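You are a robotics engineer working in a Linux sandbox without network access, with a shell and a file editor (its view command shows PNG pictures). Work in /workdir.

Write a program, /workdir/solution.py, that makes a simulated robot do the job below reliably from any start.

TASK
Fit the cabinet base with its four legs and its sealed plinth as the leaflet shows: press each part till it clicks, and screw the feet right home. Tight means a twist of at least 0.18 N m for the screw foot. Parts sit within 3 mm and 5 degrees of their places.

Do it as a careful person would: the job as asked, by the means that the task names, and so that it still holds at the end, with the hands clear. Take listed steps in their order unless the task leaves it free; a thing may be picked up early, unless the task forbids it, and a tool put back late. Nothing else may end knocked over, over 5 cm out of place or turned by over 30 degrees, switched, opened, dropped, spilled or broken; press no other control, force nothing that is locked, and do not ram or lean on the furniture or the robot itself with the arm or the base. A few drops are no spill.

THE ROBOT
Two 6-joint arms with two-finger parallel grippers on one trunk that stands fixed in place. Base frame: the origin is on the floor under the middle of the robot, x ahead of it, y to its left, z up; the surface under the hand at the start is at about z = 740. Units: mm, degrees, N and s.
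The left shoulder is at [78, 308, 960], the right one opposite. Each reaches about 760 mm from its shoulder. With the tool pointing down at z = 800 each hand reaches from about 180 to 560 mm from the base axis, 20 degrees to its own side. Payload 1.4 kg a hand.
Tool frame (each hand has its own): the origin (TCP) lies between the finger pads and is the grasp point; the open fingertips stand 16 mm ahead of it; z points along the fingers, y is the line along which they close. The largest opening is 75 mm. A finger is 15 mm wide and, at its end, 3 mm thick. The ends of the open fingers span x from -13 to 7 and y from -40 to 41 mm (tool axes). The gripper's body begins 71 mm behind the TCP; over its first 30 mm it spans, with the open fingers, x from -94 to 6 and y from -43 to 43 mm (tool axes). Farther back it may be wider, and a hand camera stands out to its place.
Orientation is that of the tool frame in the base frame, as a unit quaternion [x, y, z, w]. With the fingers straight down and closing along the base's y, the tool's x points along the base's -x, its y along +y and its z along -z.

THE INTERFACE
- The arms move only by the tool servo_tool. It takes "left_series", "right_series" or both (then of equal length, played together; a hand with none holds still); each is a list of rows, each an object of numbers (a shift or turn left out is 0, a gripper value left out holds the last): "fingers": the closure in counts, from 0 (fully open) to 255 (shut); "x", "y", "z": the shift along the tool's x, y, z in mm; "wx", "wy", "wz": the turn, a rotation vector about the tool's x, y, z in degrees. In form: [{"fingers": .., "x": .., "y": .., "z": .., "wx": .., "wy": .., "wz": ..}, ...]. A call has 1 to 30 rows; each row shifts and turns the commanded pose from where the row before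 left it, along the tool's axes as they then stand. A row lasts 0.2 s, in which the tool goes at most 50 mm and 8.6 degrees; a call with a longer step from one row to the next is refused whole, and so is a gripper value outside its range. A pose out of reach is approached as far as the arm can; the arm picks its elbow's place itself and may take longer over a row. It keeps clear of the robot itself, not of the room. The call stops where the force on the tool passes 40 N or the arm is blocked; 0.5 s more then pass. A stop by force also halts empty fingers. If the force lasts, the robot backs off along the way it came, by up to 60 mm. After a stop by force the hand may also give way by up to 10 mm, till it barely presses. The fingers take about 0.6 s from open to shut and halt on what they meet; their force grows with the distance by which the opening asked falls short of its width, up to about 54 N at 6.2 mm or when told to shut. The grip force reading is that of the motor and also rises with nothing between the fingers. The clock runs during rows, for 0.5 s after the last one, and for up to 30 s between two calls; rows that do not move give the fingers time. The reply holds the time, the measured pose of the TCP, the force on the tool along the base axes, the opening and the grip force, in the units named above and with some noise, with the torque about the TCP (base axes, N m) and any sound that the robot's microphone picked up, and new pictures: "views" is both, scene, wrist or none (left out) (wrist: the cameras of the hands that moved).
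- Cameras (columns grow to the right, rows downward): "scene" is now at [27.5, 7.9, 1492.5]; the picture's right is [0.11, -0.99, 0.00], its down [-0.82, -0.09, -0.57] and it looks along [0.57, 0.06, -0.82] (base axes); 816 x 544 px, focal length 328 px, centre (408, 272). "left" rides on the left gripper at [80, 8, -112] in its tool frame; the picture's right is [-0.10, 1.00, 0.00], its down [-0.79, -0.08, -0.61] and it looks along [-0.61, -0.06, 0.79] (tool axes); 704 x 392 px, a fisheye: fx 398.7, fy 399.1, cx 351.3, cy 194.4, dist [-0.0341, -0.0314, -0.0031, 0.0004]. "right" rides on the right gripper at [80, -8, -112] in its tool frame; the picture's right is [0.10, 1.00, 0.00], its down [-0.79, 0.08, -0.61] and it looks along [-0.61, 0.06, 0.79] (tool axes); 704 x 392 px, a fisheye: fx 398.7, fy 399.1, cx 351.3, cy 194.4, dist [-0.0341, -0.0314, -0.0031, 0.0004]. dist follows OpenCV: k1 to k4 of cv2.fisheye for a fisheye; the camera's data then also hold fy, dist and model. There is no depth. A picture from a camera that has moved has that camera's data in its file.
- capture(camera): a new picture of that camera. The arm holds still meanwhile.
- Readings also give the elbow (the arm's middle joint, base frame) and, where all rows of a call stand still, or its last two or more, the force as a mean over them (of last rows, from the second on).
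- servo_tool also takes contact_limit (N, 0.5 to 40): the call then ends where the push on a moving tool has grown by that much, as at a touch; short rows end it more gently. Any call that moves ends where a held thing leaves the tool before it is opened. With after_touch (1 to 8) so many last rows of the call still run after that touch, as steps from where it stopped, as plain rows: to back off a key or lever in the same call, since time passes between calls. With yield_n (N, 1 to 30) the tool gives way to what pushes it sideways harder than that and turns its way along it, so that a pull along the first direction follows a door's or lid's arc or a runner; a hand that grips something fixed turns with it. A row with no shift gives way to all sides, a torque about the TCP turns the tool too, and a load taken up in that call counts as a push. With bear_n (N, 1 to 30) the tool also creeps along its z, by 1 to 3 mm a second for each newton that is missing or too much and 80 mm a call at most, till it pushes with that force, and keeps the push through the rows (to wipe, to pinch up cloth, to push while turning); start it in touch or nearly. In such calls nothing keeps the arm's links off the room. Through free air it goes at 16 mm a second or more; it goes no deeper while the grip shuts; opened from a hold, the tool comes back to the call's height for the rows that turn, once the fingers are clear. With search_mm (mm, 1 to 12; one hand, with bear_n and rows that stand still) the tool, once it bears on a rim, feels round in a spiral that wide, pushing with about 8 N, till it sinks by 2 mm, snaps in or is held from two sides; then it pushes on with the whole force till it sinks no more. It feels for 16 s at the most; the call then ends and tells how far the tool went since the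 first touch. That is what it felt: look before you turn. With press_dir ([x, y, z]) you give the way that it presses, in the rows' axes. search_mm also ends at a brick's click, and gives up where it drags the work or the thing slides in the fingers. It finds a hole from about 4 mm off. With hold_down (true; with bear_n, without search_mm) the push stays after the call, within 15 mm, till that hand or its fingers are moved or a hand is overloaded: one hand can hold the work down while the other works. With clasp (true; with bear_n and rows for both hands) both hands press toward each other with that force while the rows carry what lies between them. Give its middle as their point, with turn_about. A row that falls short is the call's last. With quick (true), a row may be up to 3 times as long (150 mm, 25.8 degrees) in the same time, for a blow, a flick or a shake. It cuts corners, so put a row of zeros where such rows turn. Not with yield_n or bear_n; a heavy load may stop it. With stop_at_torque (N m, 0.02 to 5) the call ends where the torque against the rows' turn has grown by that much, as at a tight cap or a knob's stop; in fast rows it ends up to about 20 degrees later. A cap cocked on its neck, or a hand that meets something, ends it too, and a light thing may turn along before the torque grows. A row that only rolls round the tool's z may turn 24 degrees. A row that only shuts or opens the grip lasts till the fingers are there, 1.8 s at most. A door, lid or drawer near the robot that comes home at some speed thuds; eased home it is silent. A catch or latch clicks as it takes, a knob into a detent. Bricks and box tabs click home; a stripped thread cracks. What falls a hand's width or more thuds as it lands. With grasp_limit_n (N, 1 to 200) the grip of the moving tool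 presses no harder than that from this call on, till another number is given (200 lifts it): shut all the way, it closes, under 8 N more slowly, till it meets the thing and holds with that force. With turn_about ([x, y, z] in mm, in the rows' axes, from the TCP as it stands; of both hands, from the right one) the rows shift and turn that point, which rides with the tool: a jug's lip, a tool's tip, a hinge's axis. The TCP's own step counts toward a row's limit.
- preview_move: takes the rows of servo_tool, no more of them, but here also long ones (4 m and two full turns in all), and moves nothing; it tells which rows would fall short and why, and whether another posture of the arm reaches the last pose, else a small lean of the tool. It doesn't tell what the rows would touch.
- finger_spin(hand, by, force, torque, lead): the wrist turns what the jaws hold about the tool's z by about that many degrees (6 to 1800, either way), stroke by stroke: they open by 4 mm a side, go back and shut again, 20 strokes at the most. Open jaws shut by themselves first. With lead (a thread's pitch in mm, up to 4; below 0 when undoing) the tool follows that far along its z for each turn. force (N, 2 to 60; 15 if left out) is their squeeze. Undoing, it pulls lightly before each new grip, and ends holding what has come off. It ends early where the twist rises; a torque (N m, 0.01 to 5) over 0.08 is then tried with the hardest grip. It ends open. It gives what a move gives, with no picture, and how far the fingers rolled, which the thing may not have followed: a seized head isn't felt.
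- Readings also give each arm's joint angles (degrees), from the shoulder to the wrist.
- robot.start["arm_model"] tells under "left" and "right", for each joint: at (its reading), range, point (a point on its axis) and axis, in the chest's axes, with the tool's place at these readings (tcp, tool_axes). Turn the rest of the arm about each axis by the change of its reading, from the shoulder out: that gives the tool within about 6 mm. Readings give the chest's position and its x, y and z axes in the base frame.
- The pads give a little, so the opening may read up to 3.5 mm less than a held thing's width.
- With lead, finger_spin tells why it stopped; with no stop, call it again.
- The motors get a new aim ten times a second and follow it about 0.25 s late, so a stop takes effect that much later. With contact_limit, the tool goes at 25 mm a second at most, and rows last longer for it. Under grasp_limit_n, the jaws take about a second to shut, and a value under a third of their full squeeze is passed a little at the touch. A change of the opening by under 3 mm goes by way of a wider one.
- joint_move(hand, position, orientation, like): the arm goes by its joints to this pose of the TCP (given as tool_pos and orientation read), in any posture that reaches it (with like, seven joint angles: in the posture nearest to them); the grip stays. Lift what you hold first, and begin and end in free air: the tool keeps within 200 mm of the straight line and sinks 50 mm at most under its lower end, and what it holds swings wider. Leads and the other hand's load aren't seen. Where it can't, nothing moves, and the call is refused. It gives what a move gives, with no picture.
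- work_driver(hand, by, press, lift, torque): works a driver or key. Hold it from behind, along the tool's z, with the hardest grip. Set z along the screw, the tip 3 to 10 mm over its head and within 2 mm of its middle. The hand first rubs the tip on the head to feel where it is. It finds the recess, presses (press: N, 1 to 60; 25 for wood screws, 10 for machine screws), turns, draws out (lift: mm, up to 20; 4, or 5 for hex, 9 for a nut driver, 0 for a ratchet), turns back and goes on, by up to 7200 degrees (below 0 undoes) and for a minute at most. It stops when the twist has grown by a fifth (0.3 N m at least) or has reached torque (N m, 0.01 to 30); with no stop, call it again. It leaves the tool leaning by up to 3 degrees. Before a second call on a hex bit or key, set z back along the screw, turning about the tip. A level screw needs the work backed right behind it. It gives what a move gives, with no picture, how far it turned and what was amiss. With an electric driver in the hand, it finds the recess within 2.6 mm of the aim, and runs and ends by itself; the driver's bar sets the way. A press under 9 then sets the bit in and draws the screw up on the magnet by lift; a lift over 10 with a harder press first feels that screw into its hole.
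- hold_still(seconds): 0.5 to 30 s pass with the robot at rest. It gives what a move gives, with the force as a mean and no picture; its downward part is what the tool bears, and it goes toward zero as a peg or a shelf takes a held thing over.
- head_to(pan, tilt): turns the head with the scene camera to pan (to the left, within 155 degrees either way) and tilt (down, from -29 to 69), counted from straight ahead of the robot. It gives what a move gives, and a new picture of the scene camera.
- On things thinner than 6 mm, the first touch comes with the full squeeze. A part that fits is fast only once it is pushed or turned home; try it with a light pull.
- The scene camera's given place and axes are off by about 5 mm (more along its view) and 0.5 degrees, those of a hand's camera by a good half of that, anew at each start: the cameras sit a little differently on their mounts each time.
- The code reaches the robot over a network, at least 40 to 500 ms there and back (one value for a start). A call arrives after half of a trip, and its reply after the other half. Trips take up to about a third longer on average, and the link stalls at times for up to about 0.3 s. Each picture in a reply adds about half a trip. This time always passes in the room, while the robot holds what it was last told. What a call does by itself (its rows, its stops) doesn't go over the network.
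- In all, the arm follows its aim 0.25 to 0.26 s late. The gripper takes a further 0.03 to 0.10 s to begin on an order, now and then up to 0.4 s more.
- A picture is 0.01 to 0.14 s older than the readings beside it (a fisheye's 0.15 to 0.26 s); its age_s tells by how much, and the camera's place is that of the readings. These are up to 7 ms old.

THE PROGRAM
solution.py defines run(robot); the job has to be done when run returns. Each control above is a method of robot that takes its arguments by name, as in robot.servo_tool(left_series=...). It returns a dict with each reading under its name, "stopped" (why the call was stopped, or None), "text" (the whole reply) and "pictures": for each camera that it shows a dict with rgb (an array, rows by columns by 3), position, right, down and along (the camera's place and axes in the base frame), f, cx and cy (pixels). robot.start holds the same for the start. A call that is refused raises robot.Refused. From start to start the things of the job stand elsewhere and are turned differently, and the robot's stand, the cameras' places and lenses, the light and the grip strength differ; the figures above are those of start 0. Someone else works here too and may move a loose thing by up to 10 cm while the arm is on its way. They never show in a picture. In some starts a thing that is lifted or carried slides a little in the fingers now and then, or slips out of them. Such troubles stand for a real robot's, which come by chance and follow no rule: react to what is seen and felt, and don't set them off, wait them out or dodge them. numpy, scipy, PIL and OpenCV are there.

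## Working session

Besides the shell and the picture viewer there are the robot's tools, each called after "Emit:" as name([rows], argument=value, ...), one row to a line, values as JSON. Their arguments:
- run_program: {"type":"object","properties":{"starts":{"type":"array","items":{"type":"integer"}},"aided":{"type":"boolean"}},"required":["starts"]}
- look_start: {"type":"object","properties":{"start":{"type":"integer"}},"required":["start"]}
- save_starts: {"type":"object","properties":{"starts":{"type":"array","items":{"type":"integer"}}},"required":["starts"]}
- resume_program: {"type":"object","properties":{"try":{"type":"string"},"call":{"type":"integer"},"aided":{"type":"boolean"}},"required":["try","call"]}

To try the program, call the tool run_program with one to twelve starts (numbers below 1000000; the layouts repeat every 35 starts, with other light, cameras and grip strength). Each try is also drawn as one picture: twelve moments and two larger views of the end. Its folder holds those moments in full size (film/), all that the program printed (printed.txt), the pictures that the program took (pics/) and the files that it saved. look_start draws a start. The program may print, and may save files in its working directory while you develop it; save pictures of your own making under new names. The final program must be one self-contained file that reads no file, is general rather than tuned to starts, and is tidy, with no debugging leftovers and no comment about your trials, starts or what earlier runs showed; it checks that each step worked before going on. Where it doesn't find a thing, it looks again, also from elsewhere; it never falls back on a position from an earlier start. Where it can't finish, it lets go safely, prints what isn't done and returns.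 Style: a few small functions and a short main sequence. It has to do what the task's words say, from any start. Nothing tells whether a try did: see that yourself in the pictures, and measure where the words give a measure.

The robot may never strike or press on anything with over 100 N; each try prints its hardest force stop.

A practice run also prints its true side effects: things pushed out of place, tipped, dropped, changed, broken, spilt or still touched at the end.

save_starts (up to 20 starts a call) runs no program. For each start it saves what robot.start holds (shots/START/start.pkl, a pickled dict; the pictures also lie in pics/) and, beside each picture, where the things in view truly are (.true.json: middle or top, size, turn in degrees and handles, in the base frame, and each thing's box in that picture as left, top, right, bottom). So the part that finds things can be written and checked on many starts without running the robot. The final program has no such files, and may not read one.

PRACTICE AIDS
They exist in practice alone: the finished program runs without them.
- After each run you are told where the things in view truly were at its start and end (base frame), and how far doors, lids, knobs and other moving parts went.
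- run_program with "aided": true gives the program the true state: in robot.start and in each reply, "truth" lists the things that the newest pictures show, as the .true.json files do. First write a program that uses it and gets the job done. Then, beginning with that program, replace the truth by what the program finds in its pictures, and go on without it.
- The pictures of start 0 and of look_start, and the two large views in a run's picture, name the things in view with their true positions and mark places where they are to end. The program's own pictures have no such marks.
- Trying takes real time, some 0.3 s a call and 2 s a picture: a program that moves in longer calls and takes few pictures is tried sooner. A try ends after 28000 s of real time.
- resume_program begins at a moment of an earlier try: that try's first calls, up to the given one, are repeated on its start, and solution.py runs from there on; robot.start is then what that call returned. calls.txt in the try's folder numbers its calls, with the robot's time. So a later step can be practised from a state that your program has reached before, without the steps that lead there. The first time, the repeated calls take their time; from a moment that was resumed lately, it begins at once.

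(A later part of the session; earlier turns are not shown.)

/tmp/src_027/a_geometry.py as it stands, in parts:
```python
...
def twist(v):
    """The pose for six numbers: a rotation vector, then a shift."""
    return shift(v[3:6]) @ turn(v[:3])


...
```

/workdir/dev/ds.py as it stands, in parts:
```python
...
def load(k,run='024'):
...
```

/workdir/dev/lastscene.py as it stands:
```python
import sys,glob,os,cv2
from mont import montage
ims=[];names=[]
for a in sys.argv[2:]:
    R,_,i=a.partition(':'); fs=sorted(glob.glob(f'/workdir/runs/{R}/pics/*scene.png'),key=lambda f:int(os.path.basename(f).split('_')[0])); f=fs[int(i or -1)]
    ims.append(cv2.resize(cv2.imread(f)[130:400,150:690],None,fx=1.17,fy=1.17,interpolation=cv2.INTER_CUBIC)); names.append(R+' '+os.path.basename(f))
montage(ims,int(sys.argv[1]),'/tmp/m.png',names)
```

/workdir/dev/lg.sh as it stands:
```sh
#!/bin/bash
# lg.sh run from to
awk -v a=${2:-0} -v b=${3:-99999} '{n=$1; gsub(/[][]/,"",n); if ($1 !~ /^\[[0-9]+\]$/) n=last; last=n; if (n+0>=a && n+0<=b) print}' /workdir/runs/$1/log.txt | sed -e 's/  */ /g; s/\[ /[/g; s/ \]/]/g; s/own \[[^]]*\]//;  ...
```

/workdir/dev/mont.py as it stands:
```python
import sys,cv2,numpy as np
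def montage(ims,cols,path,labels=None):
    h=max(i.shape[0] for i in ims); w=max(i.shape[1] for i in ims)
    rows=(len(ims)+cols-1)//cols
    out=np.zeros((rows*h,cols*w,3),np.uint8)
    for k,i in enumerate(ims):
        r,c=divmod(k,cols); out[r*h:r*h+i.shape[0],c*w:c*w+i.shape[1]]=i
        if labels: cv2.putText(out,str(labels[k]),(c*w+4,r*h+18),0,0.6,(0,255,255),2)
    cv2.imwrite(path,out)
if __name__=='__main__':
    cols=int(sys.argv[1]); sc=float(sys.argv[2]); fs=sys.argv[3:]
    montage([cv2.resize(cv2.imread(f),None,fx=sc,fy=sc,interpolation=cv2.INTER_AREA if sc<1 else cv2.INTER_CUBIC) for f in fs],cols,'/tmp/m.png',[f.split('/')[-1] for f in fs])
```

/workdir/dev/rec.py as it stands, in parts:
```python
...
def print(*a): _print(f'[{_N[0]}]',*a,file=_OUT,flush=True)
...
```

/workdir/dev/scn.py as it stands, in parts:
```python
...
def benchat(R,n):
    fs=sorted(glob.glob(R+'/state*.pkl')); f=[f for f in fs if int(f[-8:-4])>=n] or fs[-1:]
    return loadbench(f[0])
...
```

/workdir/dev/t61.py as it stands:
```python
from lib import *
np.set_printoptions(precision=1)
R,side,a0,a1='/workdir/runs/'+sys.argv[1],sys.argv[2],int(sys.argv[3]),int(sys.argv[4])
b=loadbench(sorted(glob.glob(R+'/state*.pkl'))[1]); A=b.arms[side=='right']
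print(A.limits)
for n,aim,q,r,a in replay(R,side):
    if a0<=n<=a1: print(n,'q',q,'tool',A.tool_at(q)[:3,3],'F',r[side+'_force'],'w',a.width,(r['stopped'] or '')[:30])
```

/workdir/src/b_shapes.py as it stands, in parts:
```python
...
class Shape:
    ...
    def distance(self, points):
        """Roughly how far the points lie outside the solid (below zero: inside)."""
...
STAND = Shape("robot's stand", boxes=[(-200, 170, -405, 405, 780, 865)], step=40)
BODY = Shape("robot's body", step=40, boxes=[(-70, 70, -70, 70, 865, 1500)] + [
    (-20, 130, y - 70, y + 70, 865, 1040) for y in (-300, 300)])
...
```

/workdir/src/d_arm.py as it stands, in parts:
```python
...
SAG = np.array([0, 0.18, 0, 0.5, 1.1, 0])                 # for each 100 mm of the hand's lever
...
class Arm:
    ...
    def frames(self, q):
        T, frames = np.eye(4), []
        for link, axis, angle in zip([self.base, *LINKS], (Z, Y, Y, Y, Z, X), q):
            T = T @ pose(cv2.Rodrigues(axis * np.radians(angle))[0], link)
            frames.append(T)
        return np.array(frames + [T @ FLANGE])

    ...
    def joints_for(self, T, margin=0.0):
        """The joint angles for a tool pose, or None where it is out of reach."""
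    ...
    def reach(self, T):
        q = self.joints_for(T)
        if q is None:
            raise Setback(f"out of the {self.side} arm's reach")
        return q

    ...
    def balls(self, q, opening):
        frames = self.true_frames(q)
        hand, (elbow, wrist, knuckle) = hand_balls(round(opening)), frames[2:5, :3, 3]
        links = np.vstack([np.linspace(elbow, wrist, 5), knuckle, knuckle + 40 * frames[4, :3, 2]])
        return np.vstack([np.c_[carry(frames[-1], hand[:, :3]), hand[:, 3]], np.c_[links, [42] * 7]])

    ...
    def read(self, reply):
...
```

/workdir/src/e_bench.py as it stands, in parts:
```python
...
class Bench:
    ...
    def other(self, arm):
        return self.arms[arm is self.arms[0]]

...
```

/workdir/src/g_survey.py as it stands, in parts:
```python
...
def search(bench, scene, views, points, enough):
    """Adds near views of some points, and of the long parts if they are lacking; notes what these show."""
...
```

```bash
cd /workdir/dev; python3 t61.py 029_start49 right 486 503 | cut -c1-150; grep -c "out of reach, appr" ../runs/02[5-9]_start*/log.txt | grep -v ":0"; grep -h "out of reach, appr" ../runs/02[5-9]_start*/log.txt | sed 's/.*(row [0-9]*: //' | cut -c1-90 | head -40; cat > t67.py <<'EOF'
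from scn import *
np.set_printoptions(precision=1)
R='/workdir/runs/029_start49'; L,V=pickle.load(open(R+'/log.pkl','rb')); b=benchat(R,495); a=b.arms[1]
a.read(L[494][2]); T=a.frames(a.aim)[-1]; print(a.q,a.aim,a.limits)
for row in L[495][1]['right_series']:
    T=T@twist([row.get(c,0) for c in ('wx','wy','wz','x','y','z')]); e=a.errors; a.errors=np.zeros((4,6)); a.errors[1]=-SAG; q=a.joints_for(T); a.errors=e
    B=a.balls(q,75); g=BODY.distance(B[:,:3])-B[:,3]; s=STAND.distance(B[:,:3])-B[:,3]
    print(q,T[:3,3],g.min().round(),g.argmin()-len(B),s.min().round(),s.argmin()-len(B),B[s.argmin()])
print(L[495][2]['text'])
EOF
python3 t67.py | cut -c1-250
```

```text
[[-148.  -88.  -88.  -88.  -88. -118.]
 [ 173.  118.   85.   88.   88.  118.]]
../runs/028_start34/log.txt:1
../runs/029_start42/log.txt:9
../runs/029_start43/log.txt:37
../runs/029_start49/log.txt:67
the arm would meet the other arm; short by 12.0 mm and 2.0 degrees)'] None
the arm would meet the other arm; short by 26.0 mm and 4.0 degrees)'] None
the arm would meet the other arm; short by 27.0 mm and 4.0 degrees)'] None
the arm would meet the other arm; short by 28.0 mm and 4.0 degrees)'] None
the arm would meet the other arm; short by 28.0 mm and 4.0 degrees)'] None
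the arm would meet the other arm; short by 26.0 mm and 4.0 degrees)'] None
the arm would meet the other arm; short by 27.0 mm and 4.0 degrees)'] None
the arm would meet the other arm; short by 27.0 mm and 4.0 degrees)'] None
the arm would meet the other arm; short by 27.0 mm and 4.0 degrees)'] None
the arm would meet the other arm; short by 26.0 mm and 4.0 degrees)'] None
the arm would meet the other arm; short by 1.0 mm and 8.0 degrees)'] None
the arm would meet the other arm; short by 12.0 mm and 1.0 degrees)'] None
the arm would meet the other arm; short by 11.0 mm and 1.0 degrees)'] None
the arm would meet the other arm; short by 12.0 mm and 1.0 degrees)'] None
the arm would meet the other arm; short by 12.0 mm and 1.0 degrees)'] None
the arm would meet the other arm; short by 7.0 mm and 2.0 degrees)'] None
the arm would meet the other arm; short by 6.0 mm and 2.0 degrees)'] None
the arm would meet the other arm; short by 7.0 mm and 2.0 degrees)'] None
the arm would meet the other arm; short by 8.0 mm and 2.0 degrees)'] None
the arm would meet the other arm; short by 5.0 mm and 1.0 degrees)'] None
the arm would meet the other arm; short by 5.0 mm and 1.0 degrees)'] None
the arm would meet the other arm; short by 5.0 mm and 1.0 degrees)'] None
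the arm would meet the other arm; short by 5.0 mm and 1.0 degrees)'] None
the arm would meet the other arm; short by 5.0 mm and 1.0 degrees)'] None
the arm would meet the other arm; short by 6.0 mm and 1.0 degrees)'] None
the arm would meet the other arm; short by 4.0 mm and 1.0 degrees)'] None
the arm would meet the other arm; short by 7.0 mm and 1.0 degrees)'] None
the arm would meet the other arm; short by 8.0 mm and 2.0 degrees)'] None
the arm would meet the other arm; short by 4.0 mm and 2.0 degrees)'] None
the arm would meet the other arm; short by 3.0 mm and 2.0 degrees)'] None
the arm would meet the other arm; short by 12.0 mm and 2.0 degrees)'] None
the arm would meet the other arm; short by 19.0 mm and 3.0 degrees)'] None
the arm would meet the other arm; short by 4.0 mm and 2.0 degrees)'] None
the arm would meet the other arm; short by 5.0 mm and 2.0 degrees)'] None
the arm would meet the other arm; short by 20.0 mm and 4.0 degrees)'] None
the arm would meet the other arm; short by 4.0 mm and 1.0 degrees)'] None
the arm would meet the other arm; short by 6.0 mm and 2.0 degrees)'] None
the arm would meet the other arm; short by 5.0 mm and 2.0 degrees)'] None
the arm would meet the other arm; short by 6.0 mm and 2.0 degrees)'] None
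the arm would meet the other arm; short by 21.0 mm and 4.0 degrees)'] None
[ 58.2 -24.2  52.   63.4 -13.3 -92.6] [ 56.4 -11.6  43.4  65.  -13.  -64.2] [[-148.  -88.  -88.  -88.  -88. -118.]
 [ 173.  118.   85.   88.   88.  118.]]
[ 56.8 -14.1  45.2  64.4 -13.1 -70.3] [ 212.9 -208.8  916.7] 18.0 -33 33.0 -77 [ 184.1 -226.2  898.4    0. ]
[ 57.  -16.7  46.9  63.8 -13.  -76.7] [ 213.7 -209.1  916.3] 15.0 -45 33.0 -77 [ 187.2 -230.2  898.3    0. ]
[ 56.8 -19.4  48.6  63.4 -12.9 -83.3] [ 214.4 -209.4  916. ] 14.0 -43 33.0 -77 [ 190.8 -233.9  898.3    0. ]
[ 56.3 -22.2  50.2  63.  -12.5 -90.3] [ 215.1 -209.7  915.6] 8.0 -29 33.0 -77 [ 194.7 -237.2  898.2    0. ]
[ 54.3 -20.6  48.4  62.5 -12.1 -87.9] [ 221.8 -208.4  918.4] 14.0 -29 35.0 -77 [ 199.3 -233.6  900.3    0. ]
[ 51.2 -18.2  45.8  62.2 -11.6 -84.3] [ 231.4 -208.3  922.1] 22.0 -29 38.0 -77 [ 205.9 -229.7  903.2    0. ]
[ 49.  -16.5  44.   61.9 -11.2 -81.8] [ 238.5 -208.7  924.3] 29.0 -29 41.0 -77 [ 211.3 -227.2  905.     0. ]
[ 46.9 -14.8  42.1  61.7 -10.7 -79.1] [ 245.6 -209.   926.5] 35.0 -2 47.0 -77 [ 216.9 -224.6  906.8    0. ]
[ 44.  -12.5  39.8  61.4 -10.2 -75.9] [ 255.6 -210.4  928.7] 42.0 -2 55.0 -71 [ 216.9 -214.   919.5    0. ]
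[ 41.3 -10.3  37.3  61.1  -9.7 -72.4] [ 265.5 -211.9  930.8] 55.0 -27 57.0 -71 [ 226.6 -210.5  921.4    0. ]
[ 37.7  -7.6  34.5  60.7  -9.  -68.5] [ 278.3 -215.2  932.3] 71.0 -27 69.0 -63 [ 233.4 -198.8  934.2    0. ]
[ 34.4  -4.9  31.5  60.4  -8.4 -64.3] [ 291.1 -218.5  933.9] 89.0 -25 78.0 -63 [ 248.4 -195.9  935.9    0. ]
[ 30.5  -2.   28.3  59.9  -7.7 -59.9] [ 306.1 -224.6  934.2] 101.0 -4 88.0 -53 [ 257.5 -179.2  952.3    0. ]
[ 26.8   1.   25.   59.6  -6.9 -55.3] [ 321.1 -230.7  934.5] 103.0 -4 102.0 -61 [ 271.8 -224.   955.4    0. ]
[ 24.1   3.1  22.8  59.2  -6.4 -52.3] [ 331.7 -236.9  933.8] 103.0 -4 109.0 -47 [ 277.7 -197.4  974.4    0. ]
[ 21.4   5.1  20.6  59.   -5.9 -49.2] [ 342.4 -243.2  933. ] 103.0 -4 113.0 -51 [ 283.2 -222.5  974.     0. ]
[ 18.9   7.3  18.2  58.8  -5.4 -45.9] [ 353.  -249.4  932.3] 115.0 -4 123.0 -37 [ 293.1 -222.2  985.     0. ]
[ 15.   10.2  15.1  58.3  -4.7 -41.5] [ 368.2 -261.7  929.9] 114.0 -5 142.0 -37 [ 312.  -226.9  982.8    0. ]
[ 11.3  13.2  11.7  58.   -4.  -36.9] [ 383.5 -273.9  927.5] 112.0 -5 152.0 -8 [ 310.1 -333.4 1043.9   27. ]
[  7.8  15.9   8.9  57.5  -3.4 -32.9] [ 396.5 -287.7  924.3] 109.0 -5 146.0 -8 [ 314.6 -339.5 1038.5   27. ]
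[  4.5  18.6   5.9  57.3  -2.7 -28.8] [ 409.4 -301.6  921.1] 117.0 -5 141.0 -8 [ 320.3 -344.5 1033.1   27. ]
[  1.6  20.8   3.6  56.9  -2.2 -25.5] [ 419.4 -315.1  917.8] 115.0 -6 136.0 -8 [ 324.9 -350.1 1028.1   27. ]
[ -1.1  23.1   1.   56.7  -1.6 -22.1] [ 429.3 -328.7  914.5] 111.0 -6 133.0 -8 [ 330.5 -355.1 1023.1   27. ]
[ -3.4  24.7  -0.7  56.4  -1.2 -19.5] [ 436.1 -340.3  911.5] 108.0 -6 138.0 -8 [ 334.5 -360.  1019.    27. ]
[ -5.5  26.5  -2.7  56.2  -0.8 -16.9] [ 443.  -352.   908.6] 105.0 -6 142.0 -8 [ 339.2 -364.6 1014.9   27. ]
[ -8.5  28.9  -5.3  55.9  -0.3 -13.3] [ 451.7 -369.6  904.1] 100.0 -6 149.0 -8 [ 345.8 -372.1 1008.9   27. ]
[-10.6  30.5  -7.   55.7   0.1 -10.9] [ 457.  -382.1  900.9] 102.0 -6 153.0 -8 [ 350.3 -377.6 1004.8   27. ]
[-12.1  31.7  -8.3  55.5   0.4  -9.1] [ 460.7 -391.5  898.5] 104.0 -7 157.0 -8 [ 353.7 -381.8 1001.8   27. ]
[-11.1  33.1  -9.7  54.4   0.5  -8.8] [ 472.3 -386.   894.8] 101.0 -7 166.0 -8 [ 363.3 -377.5  996.    27. ]
[-10.6  36.3 -12.8  52.    0.6  -8. ] [ 494.5 -385.7  886.6] 92.0 -7 184.0 -8 [ 381.5 -376.5  983.2   27. ]
t: 1016.3
left_tool_pos: [127.6, 559.9, 975.4]
left_orientation: [-0.604, 0.792, 0.057, 0.071]
left_force: [0.5, 0.1, 0.0]
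left_torque: [0.04, 0.0, 0.02]
left_grip_width: 57.4
left_grasp_force: 0.1
left_joint angles: [-75.3, -0.8, 0.0, 105.5, 64.9, 90.2, -0.5]
left_elbow: [63.9, 316.1, 1223.9]
right_tool_pos: [216.3, -207.8, 919.4]
right_orientation: [0.987, -0.118, 0.109, 0.021]
right_force: [0.2, 0.6, 0.1]
right_torque: [-0.02, -0.02, 0.01]
right_grip_width: 75.0
right_grasp_force: 0.1
right_joint angles: [54.9, -30.8, 0.0, 143.9, 63.1, 102.1, -111.8]
right_elbow: [-6.1, -394.0, 1187.0]
right hand out of reach, approached as far as the arm can: row 3 (row 3: the arm would meet the robot's body; short by 1.0 mm and 4.0 degrees)
right joints allow a turn about the tool's z of: [250.0, 0.0]
chest position: [0.0, 0.1, 960.0]
chest axes: [[1.0, 0.0, 0.0], [0.0, 1.0, 0.0], [0.0, 0.0, 1.0]]
head pan, tilt: [-11.4, 63.1]Traceback (most recent call last):
  File "/workdir/dev/t61.py", line 6, in <module>
    for n,aim,q,r,a in replay(R,side):
                       ~~~~~~^^^^^^^^
  File "/workdir/dev/lib.py", line 34, in replay
    k=int(R.split('start')[1].split('_')[0]); L,V=pickle.load(open(R+'/log.pkl','rb')); a=Arm(FakeRobot(k),side); T=a.frames(a.q)[-1]
                                                                                              ~~~~~~~~~^^^
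  File "/workdir/dev/lib.py", line 21, in __init__
    def __init__(s,k): s.start=pickle.load(open(f'/workdir/shots/{k}/start.pkl','rb'))
                                           ~~~~^^^^^^^^^^^^^^^^^^^^^^^^^^^^^^^^^^^^^^
FileNotFoundError: [Errno 2] No such file or directory: '/workdir/shots/49/start.pkl'
```

```bash
cd /workdir/dev; sed -i 's/a=Arm(FakeRobot(k),side)/a=Arm(FakeRobot(k%35),side)/' lib.py; cat > t68.py <<'EOF'
from scn import *
import re
np.set_printoptions(precision=0)
for R in sys.argv[1:]:
    R='/workdir/runs/'+R; L,V=pickle.load(open(R+'/log.pkl','rb')); c=0; last=-9
    for i,(n,k,r) in enumerate(L):
        m=re.search(r'(\w+) hand out of reach.*\((row.*)\)',r['text'])
        if not m: continue
        c+=1
        if i-last<15 and c>3: last=i; continue
        last=i
        b=benchat(R,i+1)
        for a in b.arms: a.read(r)
        a=b.arms[m[1]=='right']; A,B=[x.balls(x.q,x.width) for x in (a,b.other(a))]; G=norm(A[:,None,:3]-B[:,:3],axis=-1)-A[:,3:]-B[:,3]; p,j=np.unravel_index(G.argmin(),G.shape)
        g=BODY.distance(A[:,:3])-A[:,3]; s=STAND.distance(A[:,:3])-A[:,3]
        print(R[-2:],i+1,m[1],len(k[m[1]+'_series']),m[2].replace('the arm would meet the',''),'arms',G.min().round(),p-len(A),j-len(B),'body',g.min().round(),g.argmin()-len(A),'stand',s.min().round(),s.argmin()-len(A),a.q,b.other(a).q)
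        if c>25: break
EOF
python3 t68.py 029_start49 029_start42 029_start43 | cut -c1-230; W=150 ./lg.sh 029_start49 468 495 | grep -v "  panel " | tail -22
```

```text
49 479 right 2 row 1:  robot's body; short by 2.0 mm and 8.0 degrees arms 404.0 -3 -7 body 19.0 -18 stand 1.0 -63 [ 60. -11.  57.  50. -14. -75.] [75. -1. 16. 65.  0.  0.]
49 480 right 3 row 2:  robot's body; short by 1.0 mm and 8.0 degrees arms 404.0 -3 -7 body 19.0 -18 stand 1.0 -63 [ 60. -11.  57.  50. -14. -75.] [75. -1. 16. 65.  0.  0.]
49 481 right 3 row 1:  robot's body; short by 1.0 mm and 4.0 degrees arms 404.0 -3 -7 body 19.0 -18 stand 1.0 -63 [ 60. -11.  57.  50. -14. -75.] [75. -1. 16. 65.  0.  0.]
49 496 right 30 row 3:  robot's body; short by 1.0 mm and 4.0 degrees arms 421.0 -1 -7 body -11.0 -23 stand 38.0 -77 [  55.  -31.   54.   63.  -12. -112.] [75. -1. 16. 65.  0.  0.]
49 519 right 8 row 2: joint 4 at its end (1 is at the shoulder); short by 39.0 mm and 4.0 degrees arms 660.0 -7 -7 body 138.0 -7 stand 173.0 -7 [-15.  63. -65.  87.  21. -20.] [75. -1. 16. 64.  0. -0.]
49 805 left 4 row 1:  robot's body; short by 6.0 mm and 5.0 degrees arms 270.0 -8 -7 body 39.0 -8 stand -0.0 -79 [-56.  32.   4.  62. -16. -72.] [-75.   0.  19.  61.   0.   0.]
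42 621 left 2 row 1:  other arm; short by 26.0 mm and 4.0 degrees arms 4.0 -1 -22 body 35.0 -7 stand 30.0 -8 [-67.  41. -16.  21.  12. -17.] [ -4. -20.  34.  66.  22. -66.]
42 636 left 2 row 1:  other arm; short by 27.0 mm and 4.0 degrees arms 3.0 -1 -22 body 34.0 -7 stand 31.0 -8 [-67.  41. -16.  20.  12. -18.] [ -4. -20.  34.  66.  22. -66.]
42 647 left 2 row 1:  other arm; short by 28.0 mm and 4.0 degrees arms 3.0 -1 -22 body 36.0 -7 stand 36.0 -8 [-67.  42. -18.  22.  12. -18.] [ -4. -20.  34.  66.  22. -66.]
42 722 left 2 row 1:  other arm; short by 26.0 mm and 4.0 degrees arms 5.0 -1 -22 body 36.0 -7 stand 27.0 -8 [-67.  42. -16.  19.  12. -18.] [ -4. -20.  34.  66.  22. -66.]
43 550 left 15 row 4:  other arm; short by 1.0 mm and 8.0 degrees arms 5.0 -1 -21 body 74.0 -5 stand 69.0 -8 [-35.  11.  32.   7.   7.  -7.] [38. 12.  9. 41. 18.  5.]
43 551 left 11 row 1:  other arm; short by 12.0 mm and 1.0 degrees arms 5.0 -1 -21 body 74.0 -5 stand 69.0 -8 [-35.  11.  32.   7.   7.  -7.] [38. 12.  9. 41. 18.  5.]
43 552 left 11 row 1:  other arm; short by 11.0 mm and 1.0 degrees arms 5.0 -1 -21 body 74.0 -5 stand 69.0 -8 [-35.  11.  32.   7.   7.  -7.] [38. 12.  8. 41. 18.  5.]
[475] foot 1353 50.1 ([([205, -210, 840], -55, 0)], [([312, -101], -94.0)])
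[476] wind 2 0.06 0 -0.3 [-5.6 -0.9 6.3]
[477] wind 6 0.07 0 -0.5 [-1.7 -0.5 5.]
[478] wind 12 0.05 0 0.9 [-4.2 -0.6 3.8]
[479] >> ["right hand out of reach, approached as far as the arm can: row 1 (row 1: the arm would meet the robot's body; short by 2.0 mm and 8.0 degre
[479] wind 20 0.04 0 7.8 [-3. -1.1 3.9]
[480] >> ["right hand out of reach, approached as far as the arm can: row 2 (row 2: the arm would meet the robot's body; short by 1.0 mm and 8.0 degre
[480] wind 30 0.03 0 16.0 [-2.5 -0.3 4.4]
[481] >> ["right hand out of reach, approached as far as the arm can: row 1 (row 1: the arm would meet the robot's body; short by 1.0 mm and 4.0 degre
[481] wind 42 0.02 0 25.2 [-2. -1. 4.3]
[482] wind 54 0.08 0 24.3 [-2.7 -1.3 4.1]
[483] wind 65 0.12 0 23.2 [-4.2 -0.3 5.9]
[484] wind 75 0.22 0 22.9 [-2.8 -1.4 6.4]
[485] wind 81 0.28 6 22.8 [-3.4 -0.1 3.9]
[486] wind 85 0.34 10 22.6 [-5.1 -0.5 5.5]
[487] wind 87 0.34 12 22.5 [-4.7 -0.8 4.2]
[488] wind 89 0.34 14 22.7 [-3.9 0.5 6.6]
[489] wind 91 0.38 16 22.6 [-3.4 -0.5 4.9]
[490] wind 92 0.71 17 23.2 [-5.6 -0.9 4.2]
[495] == t 1008.1 cpu 137 home 11
[495] choose screw foot [[34, 59, 31], [31, 58, 27], [50, 51, 52]] [9, 12, 2] [20, 16, 22] (0, 2, 1)
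[495] plan screw foot right [115. 45.] pitch 30 [-4.5 0. 20.8] 51
```

```bash
cd /workdir/dev; grep -h "torque" ../runs/029_start*/log.txt | head -1 | cut -c1-250; W=125 ./lg.sh 029_start42 590 635 | grep -v " panel 0\|pulled" | head -32; echo; W=125 ./lg.sh 029_start43 505 550 | grep -v " panel 0\|pulled" | head -34; grep -h "plan screw" ../runs/029_start*/log.txt | awk '{for(i=1;i<=NF;i++) if($i=="pitch") print $(i+1)}' | sort -n | uniq -c | tr '\n' ';'
```

```text
[683]    >> ['stopped in row 5 (left hand): the torque grew by the amount asked; the commanded pose is now the measured one'] stopped in row 5 (left hand): the torque grew by the amount asked; the commanded pose is now the measured one
[590] grip 49.5 [0.1 -0.4 -0. 0.5 -1.1 3.1]
[592] inhand 0.65 [0.3 0.3 1.3 0.1 0.1 -0.3] 49.5
[595] inhand 0.63 [0.1 1.3 0.3 0.5 0. 0.2] 49.5
[596] poised [-1.4 -0. 1.7] rot [-0.2 -0.1 -0.3] F [-1.5 0.3 0.6] [([329, -210, 867], -13, 1)]
[598] inhand 0.57 [-0. 0. -1.1 -0. 0. 0.] 49.5
[598] poised [-0.4 1.3 0.9] rot [-0.1 0.1 -1.5] F [0.2 -0.7 0.6] [([330, -210, 866], -13, 1)]
[600] inhand 0.61 [-0. -0. -1.1 -0. 0.1 -0.] 49.5
[600] poised [-0.4 0.6 -1.1] rot [-0.1 0.1 -0.8] F [0.5 0.4 0.3] [([330, -210, 864], -12, 1)]
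[601] dip 0 [0.5 -3.1 21.4] rot [-0.4 -0.8 -0.8] F [-0.2 -0.2 2.8] 
[602] bear 0 [-0.7 -3.3 20.2] rot [-0.5 -0.6 -1.] F [-0.4 0.4 6.3] 
[603] turned [0.7 -2.9 20.4] rot [-0. -1.2 3.9] F [-2. 2.6 2.9] 
[607] watch 3 [-4.2 -19.6 33.7 65.1 21.5 -65.5] 107083 [57.8 -220.4 171.9]
[611] inhand 0.62 [-0. -2.4 0.9 4.5 -0.1 -1.5] 49.5
[611] poised [2.9 -4.1 1.2] rot [-0.1 -2.4 0.7] F [-0.2 0.5 0.4] [([330, -211, 868], -11, 1)]
[614] inhand 0.54 [0. 0.1 -0.2 0.3 -0. -0.1] 49.5
[614] poised [1.2 0.6 0.9] rot [0.1 -0. 0.] F [0.6 -0.6 1.4] [([329, -207, 867], -11, 1)]
[617] inhand 0.58 [-0. -0. 0.5 -0. 0. -0.] 49.5
[617] poised [-0.6 -0.7 1.7] rot [-0.3 0.1 0.4] F [-1. -1.2 0.3] [([327, -208, 868], -12, 1)]
[618] poised [-1.5 -0.5 1.6] rot [-0. 0.2 -0.1] F [0.5 0. 0.8] [([326, -208, 868], -12, 1)]
[619] poised [-0.8 1. -1.8] rot [0.2 0.1 -0.] F [-0.4 2. 0.] [([326, -207, 865], -12, 1)]
[620] dip 1 [-0.8 0.9 23.7] rot [0.2 0.1 -0.] F [-0.5 1.2 0.5] 
[621] >> ['left hand out of reach, approached as far as the arm can: row 1 (row 1: the arm would meet the other arm; short by
[621] bear 1 [-0.9 0.7 23.6] rot [0.2 0.1 -0.] F [-0.4 1.8 0.1] 
[622] turned [-0.8 -0.2 30.8] rot [-0.4 -0.3 5.2] F [-2.5 3.5 -1.] 
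[626] poised [7.8 -15. 31.1] rot [-1.4 -4.5 0.1] F [0.5 0. 0.5] [([333, -221, 898], -12, 4)]
[627] poised [2.4 -7.2 15.1] rot [-0.9 -1.8 -0.] F [0.9 0.1 0.5] [([328, -214, 882], -12, 1)]
[628] poised [2.6 -1.9 4.6] rot [-0. -0.8 0.1] F [-0.2 -0.4 0.4] [([329, -209, 871], -12, 0)]
[631] inhand 0.56 [0. -0. -0.6 -0.1 -0.1 -0.] 49.5
[631] poised [0.1 -1.2 2.8] rot [-0.3 -0.4 -0.4] F [-0.8 1.1 0.2] [([326, -208, 869], -12, 1)]
[634] inhand 0.54 [-0.1 0. 0.1 0.1 0. -0.1] 49.5
[634] poised [-0.4 -0.3 1.3] rot [-0.1 -0.3 0.1] F [0.5 -0.2 1.1] [([326, -208, 868], -11, 1)]
[635] dip 2 [-1.7 -0.4 25.4] rot [-0.1 -0.2 0.1] F [0.7 -0.3 -0.1] 

[506] foot 1265 49.6 ([([269, -162, 841], 105, 0)], [([364, -42], -87.0)])
[507] wind 75 0.06 0 0.6 [-1.1 -1.6 4.5]
[508] wind 87 0.1 0 0.7 [-1.9 -1.1 1.8]
[509] wind 98 0.07 0 0.7 [-2.5 -1. 2.7]
[510] wind 110 0.08 0 0.7 [-1. 0.2 3.7]
[511] wind 121 0.22 0 1.5 [-2.2 0.5 2.1]
[512] wind 127 0.34 6 1.6 [-1.8 0.4 4.3]
[513] wind 129 0.32 8 2.0 [2.2 3.2 4.3]
[514] wind 132 0.31 11 2.1 [2.7 2.8 5.4]
[515] wind 135 0.38 14 2.2 [-1.9 0.3 2.3]
[516] wind 136 0.37 15 2.1 [2.3 2. 3.4]
[517] wind 137 0.34 16 2.3 [-0.1 1.1 3.2]
[518] wind 139 0.5 18 2.4 [1.5 3.4 2.2]
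[523] == t 1100.6 cpu 136 home 12
[523] choose screw foot [[30, 26], [46, 50]] [10, 1] [18, 23] (1, 0)
[523] plan screw foot left [-115. 45.] pitch 40 [-5.8 0. 19.9] 51
[526] pick screw foot left [673.2 180.2 758.6] 1 0.84 [-0.5 0.2 -4.3 0.6 1. -0.2]
[533] grip 50.0 [-0.4 0.1 -0.3 0.2 0.1 -0.2]
[535] inhand 0.63 [-0.9 1.6 -1. -3.2 -0.2 0.5] 50.0
[537] inhand 0.64 [-0.1 -0. -2.1 -0. 0. -0.] 50.0
[538] poised [-1.7 -0.1 -1.1] rot [-0.1 0.1 -0.2] F [0.9 -0.1 -0.1] [([406, 74, 863], -48, 1)]
[540] inhand 0.63 [-0.1 0.1 -1. -0.8 0.1 0.2] 50.0
[540] poised [-0.6 0.2 -0.6] rot [-0.2 0.2 -1.2] F [-0.2 -1.3 0.7] [([408, 74, 864], -48, 1)]
[541] dip 0 [3. -2.8 21.8] rot [-0.6 -0.8 -1.2] F [0.3 0.9 2.6] 
[542] bear 0 [2.6 -3.2 21.4] rot [-0.6 -0.7 -1.3] F [-1. 1.4 5.3] 
[543] turned [3.8 -3.1 21.7] rot [0.5 -1.2 33.9] F [-2.4 0.8 2.9] 
[548] watch 27 [38.1 12. 8.9 40.9 17.6 5.5] 350943 [-101.8 -217.6 156.1]
[550] >> ['left hand out of reach, approached as far as the arm can: row 4 (row 4: the arm would meet the other arm; short by
[550] poised [0.9 3.3 -1.7] rot [0.6 0.4 -15.7] F [0.8 0. -1.3] [([409, 76, 862], -62, 1)]
     29 0;      6 10;      5 20;      6 30;      7 40;      3 50;
```

```bash
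cd /workdir/dev; grep -n "plinth clip" ../runs/029_start51/log.txt | grep -v "False" | cut -d: -f2- | cut -c1-130 | head; grep "part plinth clip" ../runs/029_start51/log.txt | sort -k5 -n -r | head -8 | cut -c1-100; python3 - <<'EOF'
import pickle
L,V=pickle.load(open('../runs/029_start51/log.pkl','rb')); last=None
for i,(n,k,r) in enumerate(L):
    c=[(t['centre'],t['yaw'],t['tilt']) for t in r.get('truth') or [] if t['name']=='plinth clip' and t['centre'][1]>0]
    if c and c!=last: print(i+1,c); last=c
EOF
python3 lastscene.py 2 029_start51 029_start52:-2
```

```text
[103] part plinth clip 0.83 [ 473.4 -350.9  771.6] 0 True
[103] part plinth clip 0.82 [433.9 198.6 772.7] 0 True
[211] gone plinth clip [433.9 198.6 773. ]
[493] choose plinth clip [[53.0, 34.0]] [17] [18, 20] (1,)
[493] plan plinth clip right [115.  45.] pitch 0 [ 0.  -0.  11.5] 39.5
[496] pick plinth clip right [ 473.4 -350.9  773. ] 0 0.79 [ 0.  -0.   0.1 -0.5  0.4 -0.8]
[517]   inspect plinth clip 0.77 98 [-0.   0.   0.8 -0.2  0.3 -0.9] ([([472.0, -180.0, 794.0], -90.0, 0)], [([420.0, -64.0], -91.0
[708] Setback: no plinth clip is to be seen
[917] Setback: no plinth clip is to be seen
[1111] Setback: no plinth clip is to be seen
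[103] part plinth clip 0.83 [ 473.4 -350.9  771.6] 0 True
[103] part plinth clip 0.82 [433.9 198.6 772.7] 0 True
[103] part plinth clip 0.54 [788.8 368.4 773.8] 0 False
[393] part plinth clip 0.53 [828.3 580.1 742.7] 0 False
[1309] part plinth clip 0.53 [ 717.6 -623.3  742.8] 0 False
[1295] part plinth clip 0.53 [805.4 537.6 771.1] 0 False
[902] part plinth clip 0.51 [803.4 536.8 774.6] 0 False
[972] part plinth clip 0.5 [793.  383.4 767. ] 0 False
1 [([440.0, 193.0, 773.0], -118.0, 0)]
185 [([565.0, 148.0, 758.0], 175.0, 90)]
```

View /tmp/m.png

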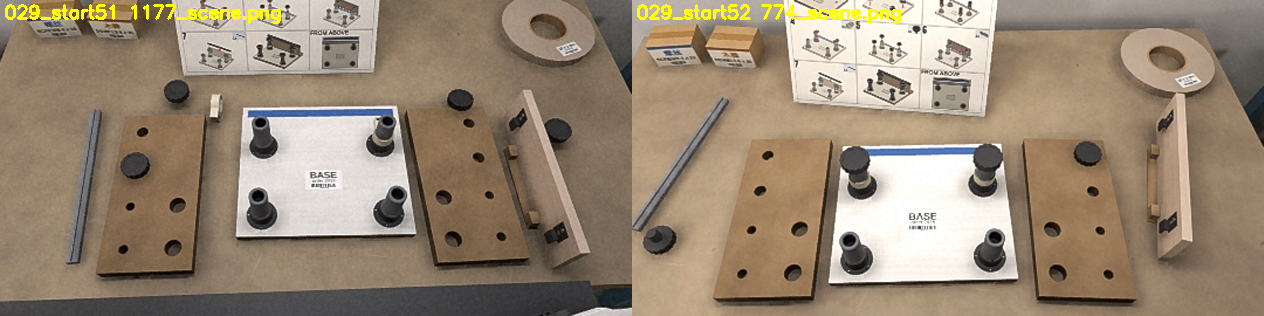

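```bash
cd /workdir/dev; W=130 ./lg.sh 029_start51 176 190 | grep -v "  panel" | head; echo; W=150 ./lg.sh 029_start52 555 747 | grep -v "\['run\|== t\|looked\|False" | head -50; python3 - <<'EOF'
import pickle
L,V=pickle.load(open('../runs/029_start52/log.pkl','rb')); last=None
for i,(n,k,r) in enumerate(L):
    c=[(t['centre'],t['yaw'],t['tilt']) for t in r.get('truth') or [] if t['name']=='screw foot' and t['centre'][1]>200 and t['centre'][0]<500]
    if c and c!=last and i>550: print(i+1,c); last=c
EOF
```

```text
[176] dip 0 [0.4 -0.7 9.8] rot [0.1 -0.3 -0.] F [-0.4 1.1 2.7] 
[177] bear 0 [-0.4 0.4 1.1] rot [0.2 -0. 0.] F [1.1 0.3 3.8] 
[178] push 4 [1. 2.7 1.1] rot [0.2 -0. 0.3] F [-0.9 0.5 4.6] 
[179] >> ['heard: snap'] None
[179] push 8 [0.3 2.4 -0.5] rot [0.2 0.1 0.3] F [-0.6 -0.4 6.5] 
[184] == t 388.3 cpu 88 home 3
[184] choose leg socket [[21]] [9] [12] (0,)
[184] plan leg socket right [115. 45.] pitch 0 [-0. 0. 18.5] 38
[187] pick leg socket right [266. -366.4 772.9] 1 0.65 [1.2 -1.9 0. 1.6 -0.4 -0.7]

[555] wind 23 0.44 17 2.3 [-3.8 -3.6 1.6]
[560] choose screw foot [[37, 30], [22, 31]] [9, 11] [19, 20] (1, 0)
[560] plan screw foot left [-115. -100.] pitch 0 [-0. 0. 22.] 51
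[564] pick screw foot left [300.1 440.2 759.1] 2 0.85 [-0.3 0.5 7.4 0.9 -0. -0.3]
[568] grip 50.0 [0.1 0.1 -0.2 1.8 -0.4 1.]
[570] inhand 0.78 [0.1 -3.4 -14.7 0.3 -0.2 -0.9] 50.0
[571] >> ['stopped in row 8 (left hand): the held thing left the tool; the commanded pose is now the measured one'] stopped in row 8 (left hand): the 
[571] Setback: the left arm was stopped in row 8 (left hand): the held thing left the tool; the commanded pose is now the measured one
[590] part screw foot 0.84 [353.7 472.2 736.1] 1 True
[591] choose screw foot [[37, 30], [22, 29]] [9, 10] [19, 20] (1, 0)
[591] plan screw foot left [-115. -100.] pitch 0 [-0. 0. 22.] 51
[593] pick screw foot left [353.7 472.2 758.6] 1 0.34 [0.4 -1. -3.6 -8.3 4.1 -1.2]
[597] grip 17.8 [0.1 -0. -0.2 0.1 -0.7 0.4]
[597] Setback: the screw foot is not where it was
[620] part screw foot 0.85 [351.3 477.4 736.5] 0 True
[621] choose screw foot [[37, 30], [22, 29]] [9, 11] [19, 20] (1, 0)
[621] plan screw foot left [-115. -100.] pitch 0 [-0. 0. 22.] 51
[623] pick screw foot left [351.3 477.4 758.5] 0 0.3 [1.6 -1.6 -5. -8.7 3.9 -0.6]
[623] Setback: the screw foot is not where it was
[637] part screw foot 0.87 [350.9 476. 736.] 1 True
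[638] choose screw foot [[37, 30], [22, 29]] [9, 10] [19, 20] (1, 0)
[638] plan screw foot left [-115. -100.] pitch 0 [-0. 0. 22.] 51
[640] pick screw foot left [350.9 476. 758.6] 1 0.28 [-1.1 -0.4 -6.7 -10. -2. -0.5]
[640] Setback: the screw foot is not where it was
[654] part screw foot 0.87 [350.9 476. 735.6] 1 True
[655] choose screw foot [[37, 30], [22, 29]] [9, 10] [19, 20] (1, 0)
[655] plan screw foot left [-115. -100.] pitch 0 [-0. 0. 22.] 51
[657] pick screw foot left [350.9 476. 758.6] 1 0.37 [2. -2.7 -5.3 -7.2 4.6 -1.3]
[662] grip 17.8 [0.2 -0.2 -0.3 -1.3 0.8 -0.6]
[662] Setback: the screw foot is not where it was
[688] part screw foot 0.84 [349.6 480.1 737.9] 1 True
[689] choose screw foot [[37, 30], [22, 29]] [9, 10] [19, 20] (1, 0)
[689] plan screw foot left [-115. -100.] pitch 0 [-0. 0. 22.] 51
[691] pick screw foot left [349.6 480.1 758.6] 1 0.35 [0.8 -1.1 -5.2 -9.2 5.5 -0.7]
[695] grip 17.8 [0. 0.4 0. 1.8 0.1 2.]
[695] Setback: the screw foot is not where it was
[716] part screw foot 0.87 [346.8 485.2 735.8] 1 True
[717] choose screw foot [[37, 30], [22, 29]] [9, 10] [19, 20] (1, 0)
[717] plan screw foot left [-115. -100.] pitch 0 [-0. 0. 22.] 51
[719] pick screw foot left [346.8 485.2 758.6] 1 0.32 [0.8 -0.2 -4.8 -10.1 4.6 -0.3]
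[719] Setback: the screw foot is not where it was
[733] part screw foot 0.9 [345.8 484.4 736.6] 1 True
[734] choose screw foot [[37, 30], [22, 29]] [9, 10] [19, 20] (1, 0)
[734] plan screw foot left [-115. -100.] pitch 0 [-0. 0. 22.] 51
[736] pick screw foot left [345.8 484.4 758.6] 1 0.34 [1.6 -1.7 -4.1 -7.7 5. 0.3]
[741] grip 17.8 [-0.1 -0.2 -0.1 -0.5 0.4 0.4]
[741] Setback: the screw foot is not where it was
[747] Not done: screw foot, plinth board, sealing strip
[747] real 2589.4888727664948 cpu 191.556192826 pics 161
552 [([301.0, 439.0, 759.0], -93.0, 0)]
567 [([301.0, 438.0, 759.0], -93.0, 1)]
569 [([301.0, 441.0, 805.0], -93.0, 1)]
571 [([354.0, 470.0, 759.0], -14.0, 180)]
596 [([351.0, 474.0, 759.0], -15.0, 180)]
599 [([352.0, 474.0, 759.0], -15.0, 180)]
661 [([349.0, 479.0, 759.0], -16.0, 180)]
694 [([347.0, 483.0, 759.0], -17.0, 180)]
740 [([345.0, 487.0, 759.0], -17.0, 180)]
743 [([346.0, 487.0, 759.0], -17.0, 180)]
```

```bash
cd /workdir/dev; grep -H "inspect" ../runs/029_start*/log.txt | sed 's/.*start//; s/\/log.txt//; s/  */ /g; s/\.0,/,/g; s/\.0\]/]/g' | grep -v "clip" | cut -c1-95; grep -H "inspect plinth clip" ../runs/029_start{40,59}/log.txt | sed 's/.*start//; s/\/log.txt//; s/  */ /g; s/\.0,/,/g; s/\.0\]/]/g'| cut -c1-140; sed -n '/plan sealing/,$p' ../runs/029_start42/log.txt | grep -v "  panel \|ease" | sed 's/  */ /g' | cut -c1-110
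```

```text
37:[799] inspect plinth board 0.69 291 [-0. -0.1 -0. 0.2 -1.1 -0. ] ([([463, -19, 804], -85, 0)
37:[845] inspect sealing strip 0.68 293 [ 1. -0.1 -0.2 -0.8 -0.7 0.6] ([], [([377, -26], -85.0)
40:[811] inspect plinth board 0.73 215 [ 0.5 0.1 0.1 0.4 -1.1 -1.2] ([([512, 64, 804], -83, 0)]
40:[857] inspect sealing strip 0.72 262 [ 1.2 0. 0. -0.4 -0.6 0.6] ([], [([426, 54], -84.0)])
42:[947] inspect plinth board 0.76 290 [ 0.1 -0.2 0.2 0.7 0.5 -0.1] ([([518, -95, 804], -91, 0)
42:[1074] inspect sealing strip 0.5 290 [-0.1 0.1 0. -0.3 -0. 0.8] ([], [([429, -94], -91.0)])
43:[972] inspect plinth board 0.67 283 [ 0.1 -0.1 -0.1 0.6 -1.7 -0.2] ([([450, -38, 804], -88, 
43:[1048] inspect sealing strip 0.68 290 [ 0.6 -0. -0.1 -0.3 -1.7 0.9] ([], [([364, -42], -88.0
46:[807] inspect plinth board 0.63 354 [-0.1 -0.1 0.1 -1.3 -0.6 -1.2] ([([408, -86, 804], -86, 
46:[874] inspect sealing strip 0.7 262 [ 0.8 -0.2 -0.2 0.3 -0.7 0.5] ([], [([321, -94], -86.0)]
50:[805] inspect plinth board 0.64 281 [ 0.3 -0.2 0.1 -0.2 -0.3 -0.4] ([([460, -37, 804], -90, 
50:[866] inspect sealing strip 0.65 300 [ 1.1 -0.2 -0. -0.9 -0.9 0.9] ([], [([372, -37], -90.0)
53:[816] inspect plinth board 0.66 284 [ 0.2 -0.3 0. -0.2 -1.2 -0.2] ([([407, -33, 804], -85, 0
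53:[866] inspect sealing strip 0.74 266 [ 1.1 -0.1 0. -0.3 -0.6 0.5] ([], [([321, -42], -85.0)]
59:[973] inspect plinth board 0.68 334 [ 0. 0. 0.1 0.2 -1.5 -0.7] ([([396, -48, 804], -94, 0)],
59:[1023] inspect sealing strip 0.62 291 [ 1.2 0.4 0.2 2.9 -1.2 0.6] ([], [([310, -42], -94.0)]
59:[1038] inspect sealing strip 0.71 291 [ 0.5 0.2 0. 0.1 -1.1 0.5] ([], [([310, -42], -94.0)])
61:[826] inspect plinth board 0.66 265 [ 0.2 -0.1 -0. -0.4 -0.8 -0.1] ([([457, -44, 804], -90, 
61:[880] inspect sealing strip 0.66 287 [ 0.4 -0.5 -0.1 0.2 -0.6 0.1] ([], [([370, -45], -90.0)
40:[327] inspect plinth clip 0.68 148 [-0. -0.1 -1. -0.1 -0.2 -0.5] ([([492, -54, 794], -84, 0)], [([426, 54], -84.0)])
40:[354] inspect plinth clip 0.75 90 [ -0.1 -0. -18.2 0. -0.1 -1.6] ([([465, 174, 794], -84, 0)], [([426, 54], -84.0)])
40:[368] inspect plinth clip 0.74 204 [ 0.1 0. -0.6 -0.1 -0.7 -0.3] ([([465, 174, 794], -84, 0)], [([426, 54], -84.0)])
59:[430] inspect plinth clip 0.71 92 [ -0. -0.1 -24.2 -0.4 0.2 0.1] ([([355, -160, 794], -94, 0)], [([310, -42], -94.0)])
59:[444] inspect plinth clip 0.71 218 [ 0.2 -0. 0.8 -0.3 0.2 -0. ] ([([355, -160, 794], -94, 0)], [([310, -42], -94.0)])
59:[471] inspect plinth clip 0.77 95 [-0.1 -0. -5.6 -0.2 0. -1.4] ([([371, 69, 794], -94, 0)], [([310, -42], -94.0)])
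59:[484] inspect plinth clip 0.74 216 [ 0.2 -0. 0.3 -0.1 -0.4 -0.5] ([([371, 69, 794], -94, 0)], [([310, -42], -94.0)])
[964] plan sealing strip left [ 0. 93.3] pitch 40 [-45.8 0. 11.9] 20
[966] pick sealing strip left [547. 317.8 748. ] 0 0.57 [ 0. -0. 0.1 0.8 -0.1 0.4]
[970] grip 19.2 [ 0.1 -0.1 0.1 0.1 0.8 -0.7]
[974] watch 153 [ 29. 16.1 13.8 33.3 -31.8 -40. ] 462944 [ 159.5 -169.1 150.6]
[977] inhand 0.56 [-0.1 0.4 0.4 -1.3 0.4 0. ] 19.2
[977] hook -1 1 True [-45.1 -0. 12. ]
[979] hooking [ 8.2 9. 18.5] rot [-5.6 -5.3 -0.8] F [ 7. -2.9 3.4] 
[980] hooking [-8.1 11. 16.4] rot [-5.9 -5.8 -0.7] F [ 5.5 -1.5 0.4] 
[981] hooking [-1.4 5.7 11.3] rot [ 0.3 -3.5 -0.3] F [ 4.7 -1.4 1.2] 
[985] push 8.5 [-3.4 4.5 5.6] rot [-0.9 -0. -0.2] F [-3.3 1.2 5.6] 
[988] push 10 [-3.8 2.5 5.1] rot [-1.1 0.2 -0.2] F [ 2. -1.6 11.3] 
[991] push 11.5 [-3.9 2.4 3.9] rot [-1.2 0.4 -0.3] F [ 2.2 -2.2 12.9] 
[994] push 13 [-3.7 1.9 2.4] rot [-0.2 0.5 -0.3] F [ 1.2 -2.1 13.3] 
[997] push 15 [-4.2 0.5 1.9] rot [-0.5 0.6 -0.5] F [ 2.5 -2. 15.8] 
[1001] inhand 0.57 [-0.4 0.3 -0.2 -0.5 -0.1 0. ] 19.2
[1001] hook -1 -1 True [-44.6 -0.2 11.7]
[1003] hooking [-6.8 10.1 21.6] rot [ 6.4 -5.3 0.3] F [-0.2 -0.3 1.9] 
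[1004] hooking [18.5 9.9 19.2] rot [ 8.2 -5.1 0.2] F [-3.9 1.4 -0.8] 
[1005] hooking [11.1 8.1 13.2] rot [ 2. -3.1 -0.3] F [-3.2 2. -0.6] 
[1011] push 8.5 [9.7 4.8 4. ] rot [2.3 0.6 0.2] F [-2.2 0.7 4.3] 
[1015] push 10 [10.4 2.9 3.1] rot [1.8 0.9 0.3] F [-0.1 -1.1 6.7] 
[1020] push 11.5 [8.3 0.9 2.4] rot [ 2.4 0.8 -0. ] F [ 4.5 -3. 12. ] 
[1024] push 13 [ 8.9 -1.5 1.7] rot [ 2.7 0.8 -0.1] F [ 1.5 -1.8 13.3] 
[1026] push 15 [8.1 1.9 0.5] rot [2.1 0.9 0. ] F [ 2.5 -2.3 12.8] 
[1030] inhand 0.49 [-0. 0.4 -0.1 2. -0.4 -1.1] 19.2
[1030] hook 1 1 False [-46.7 0.1 12.4]
[1030] hook 1 -1 True [-46.7 0.1 12.4]
[1032] hooking [ -6.5 -12.7 19.2] rot [ 6.1 4.5 -0.2] F [ 1.8 -0.3 0.7] 
[1033] hooking [ 20.2 -13.6 20.9] rot [ 8.5 4.3 -0.4] F [-4.3 1.7 -0.5] 
[1034] hooking [ 7.5 -16.1 10.4] rot [1.1 0.6 0.1] F [ 4.9 -3. 3.5] 
[1037] push 8.5 [-1.6 1.2 5. ] rot [ 0.4 0.8 -0. ] F [ 1.1 -1.2 10.7] 
[1040] push 10 [-3.2 1.9 3.8] rot [-0.1 0.8 0.1] F [-1.3 -0.3 10.1] 
[1042] push 11.5 [-3.4 -0.5 3. ] rot [-0.1 0.8 0. ] F [ 2.3 -1.8 14.4] 
[1049] push 13 [-3.1 3. -3.5] rot [-1. 1.4 0.4] F [-1.5 0.5 11.1] 
[1051] push 15 [-4.1 0.1 -4.5] rot [-0.6 1.3 0.2] F [ 2.7 -2.5 16.2] 
[1055] inhand 0.39 [ 0.1 -0.6 -0.1 -0.4 0.1 0.2] 19.2
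[1055] hook -1 1 True [-46.2 -0.1 12.7]
[1057] hooking [ 6.9 11. 12.6] rot [-6.5 -4.7 -0.2] F [ 5.5 -2.5 1. ] 
[1058] hooking [-5.4 12. 14.3] rot [-5.4 -5.4 -0.4] F [ 5.7 -1.9 -0.3] 
[1059] hooking [ 0.9 10.7 4.9] rot [ 0.2 -2.6 0.1] F [ 4.3 -1.3 0.9] 
[1066] >> ['heard: snap'] None
[1066] push 8.5 [-1. 3.9 -4.7] rot [-0.8 0.6 0.3] F [-1.9 0.8 6.1] 
[1069] inhand 0.54 [ 0.1 0.1 0.1 -0.6 0.2 1.2] 19.2
[1069] centre [-0.8 0.6 1. ] rot [-0.1 0.2 0.3] F [ 4.1 -2.3 3. ] 
[1074] inspect sealing strip 0.5 290 [-0.1 0.1 0. -0.3 -0. 0.8] ([], [([429.0, -94.0], -91.0)])
[1079] The legs and the plinth are fitted.
[1079] real 3837.7008662223816 cpu 182.260447634 pics 212
```

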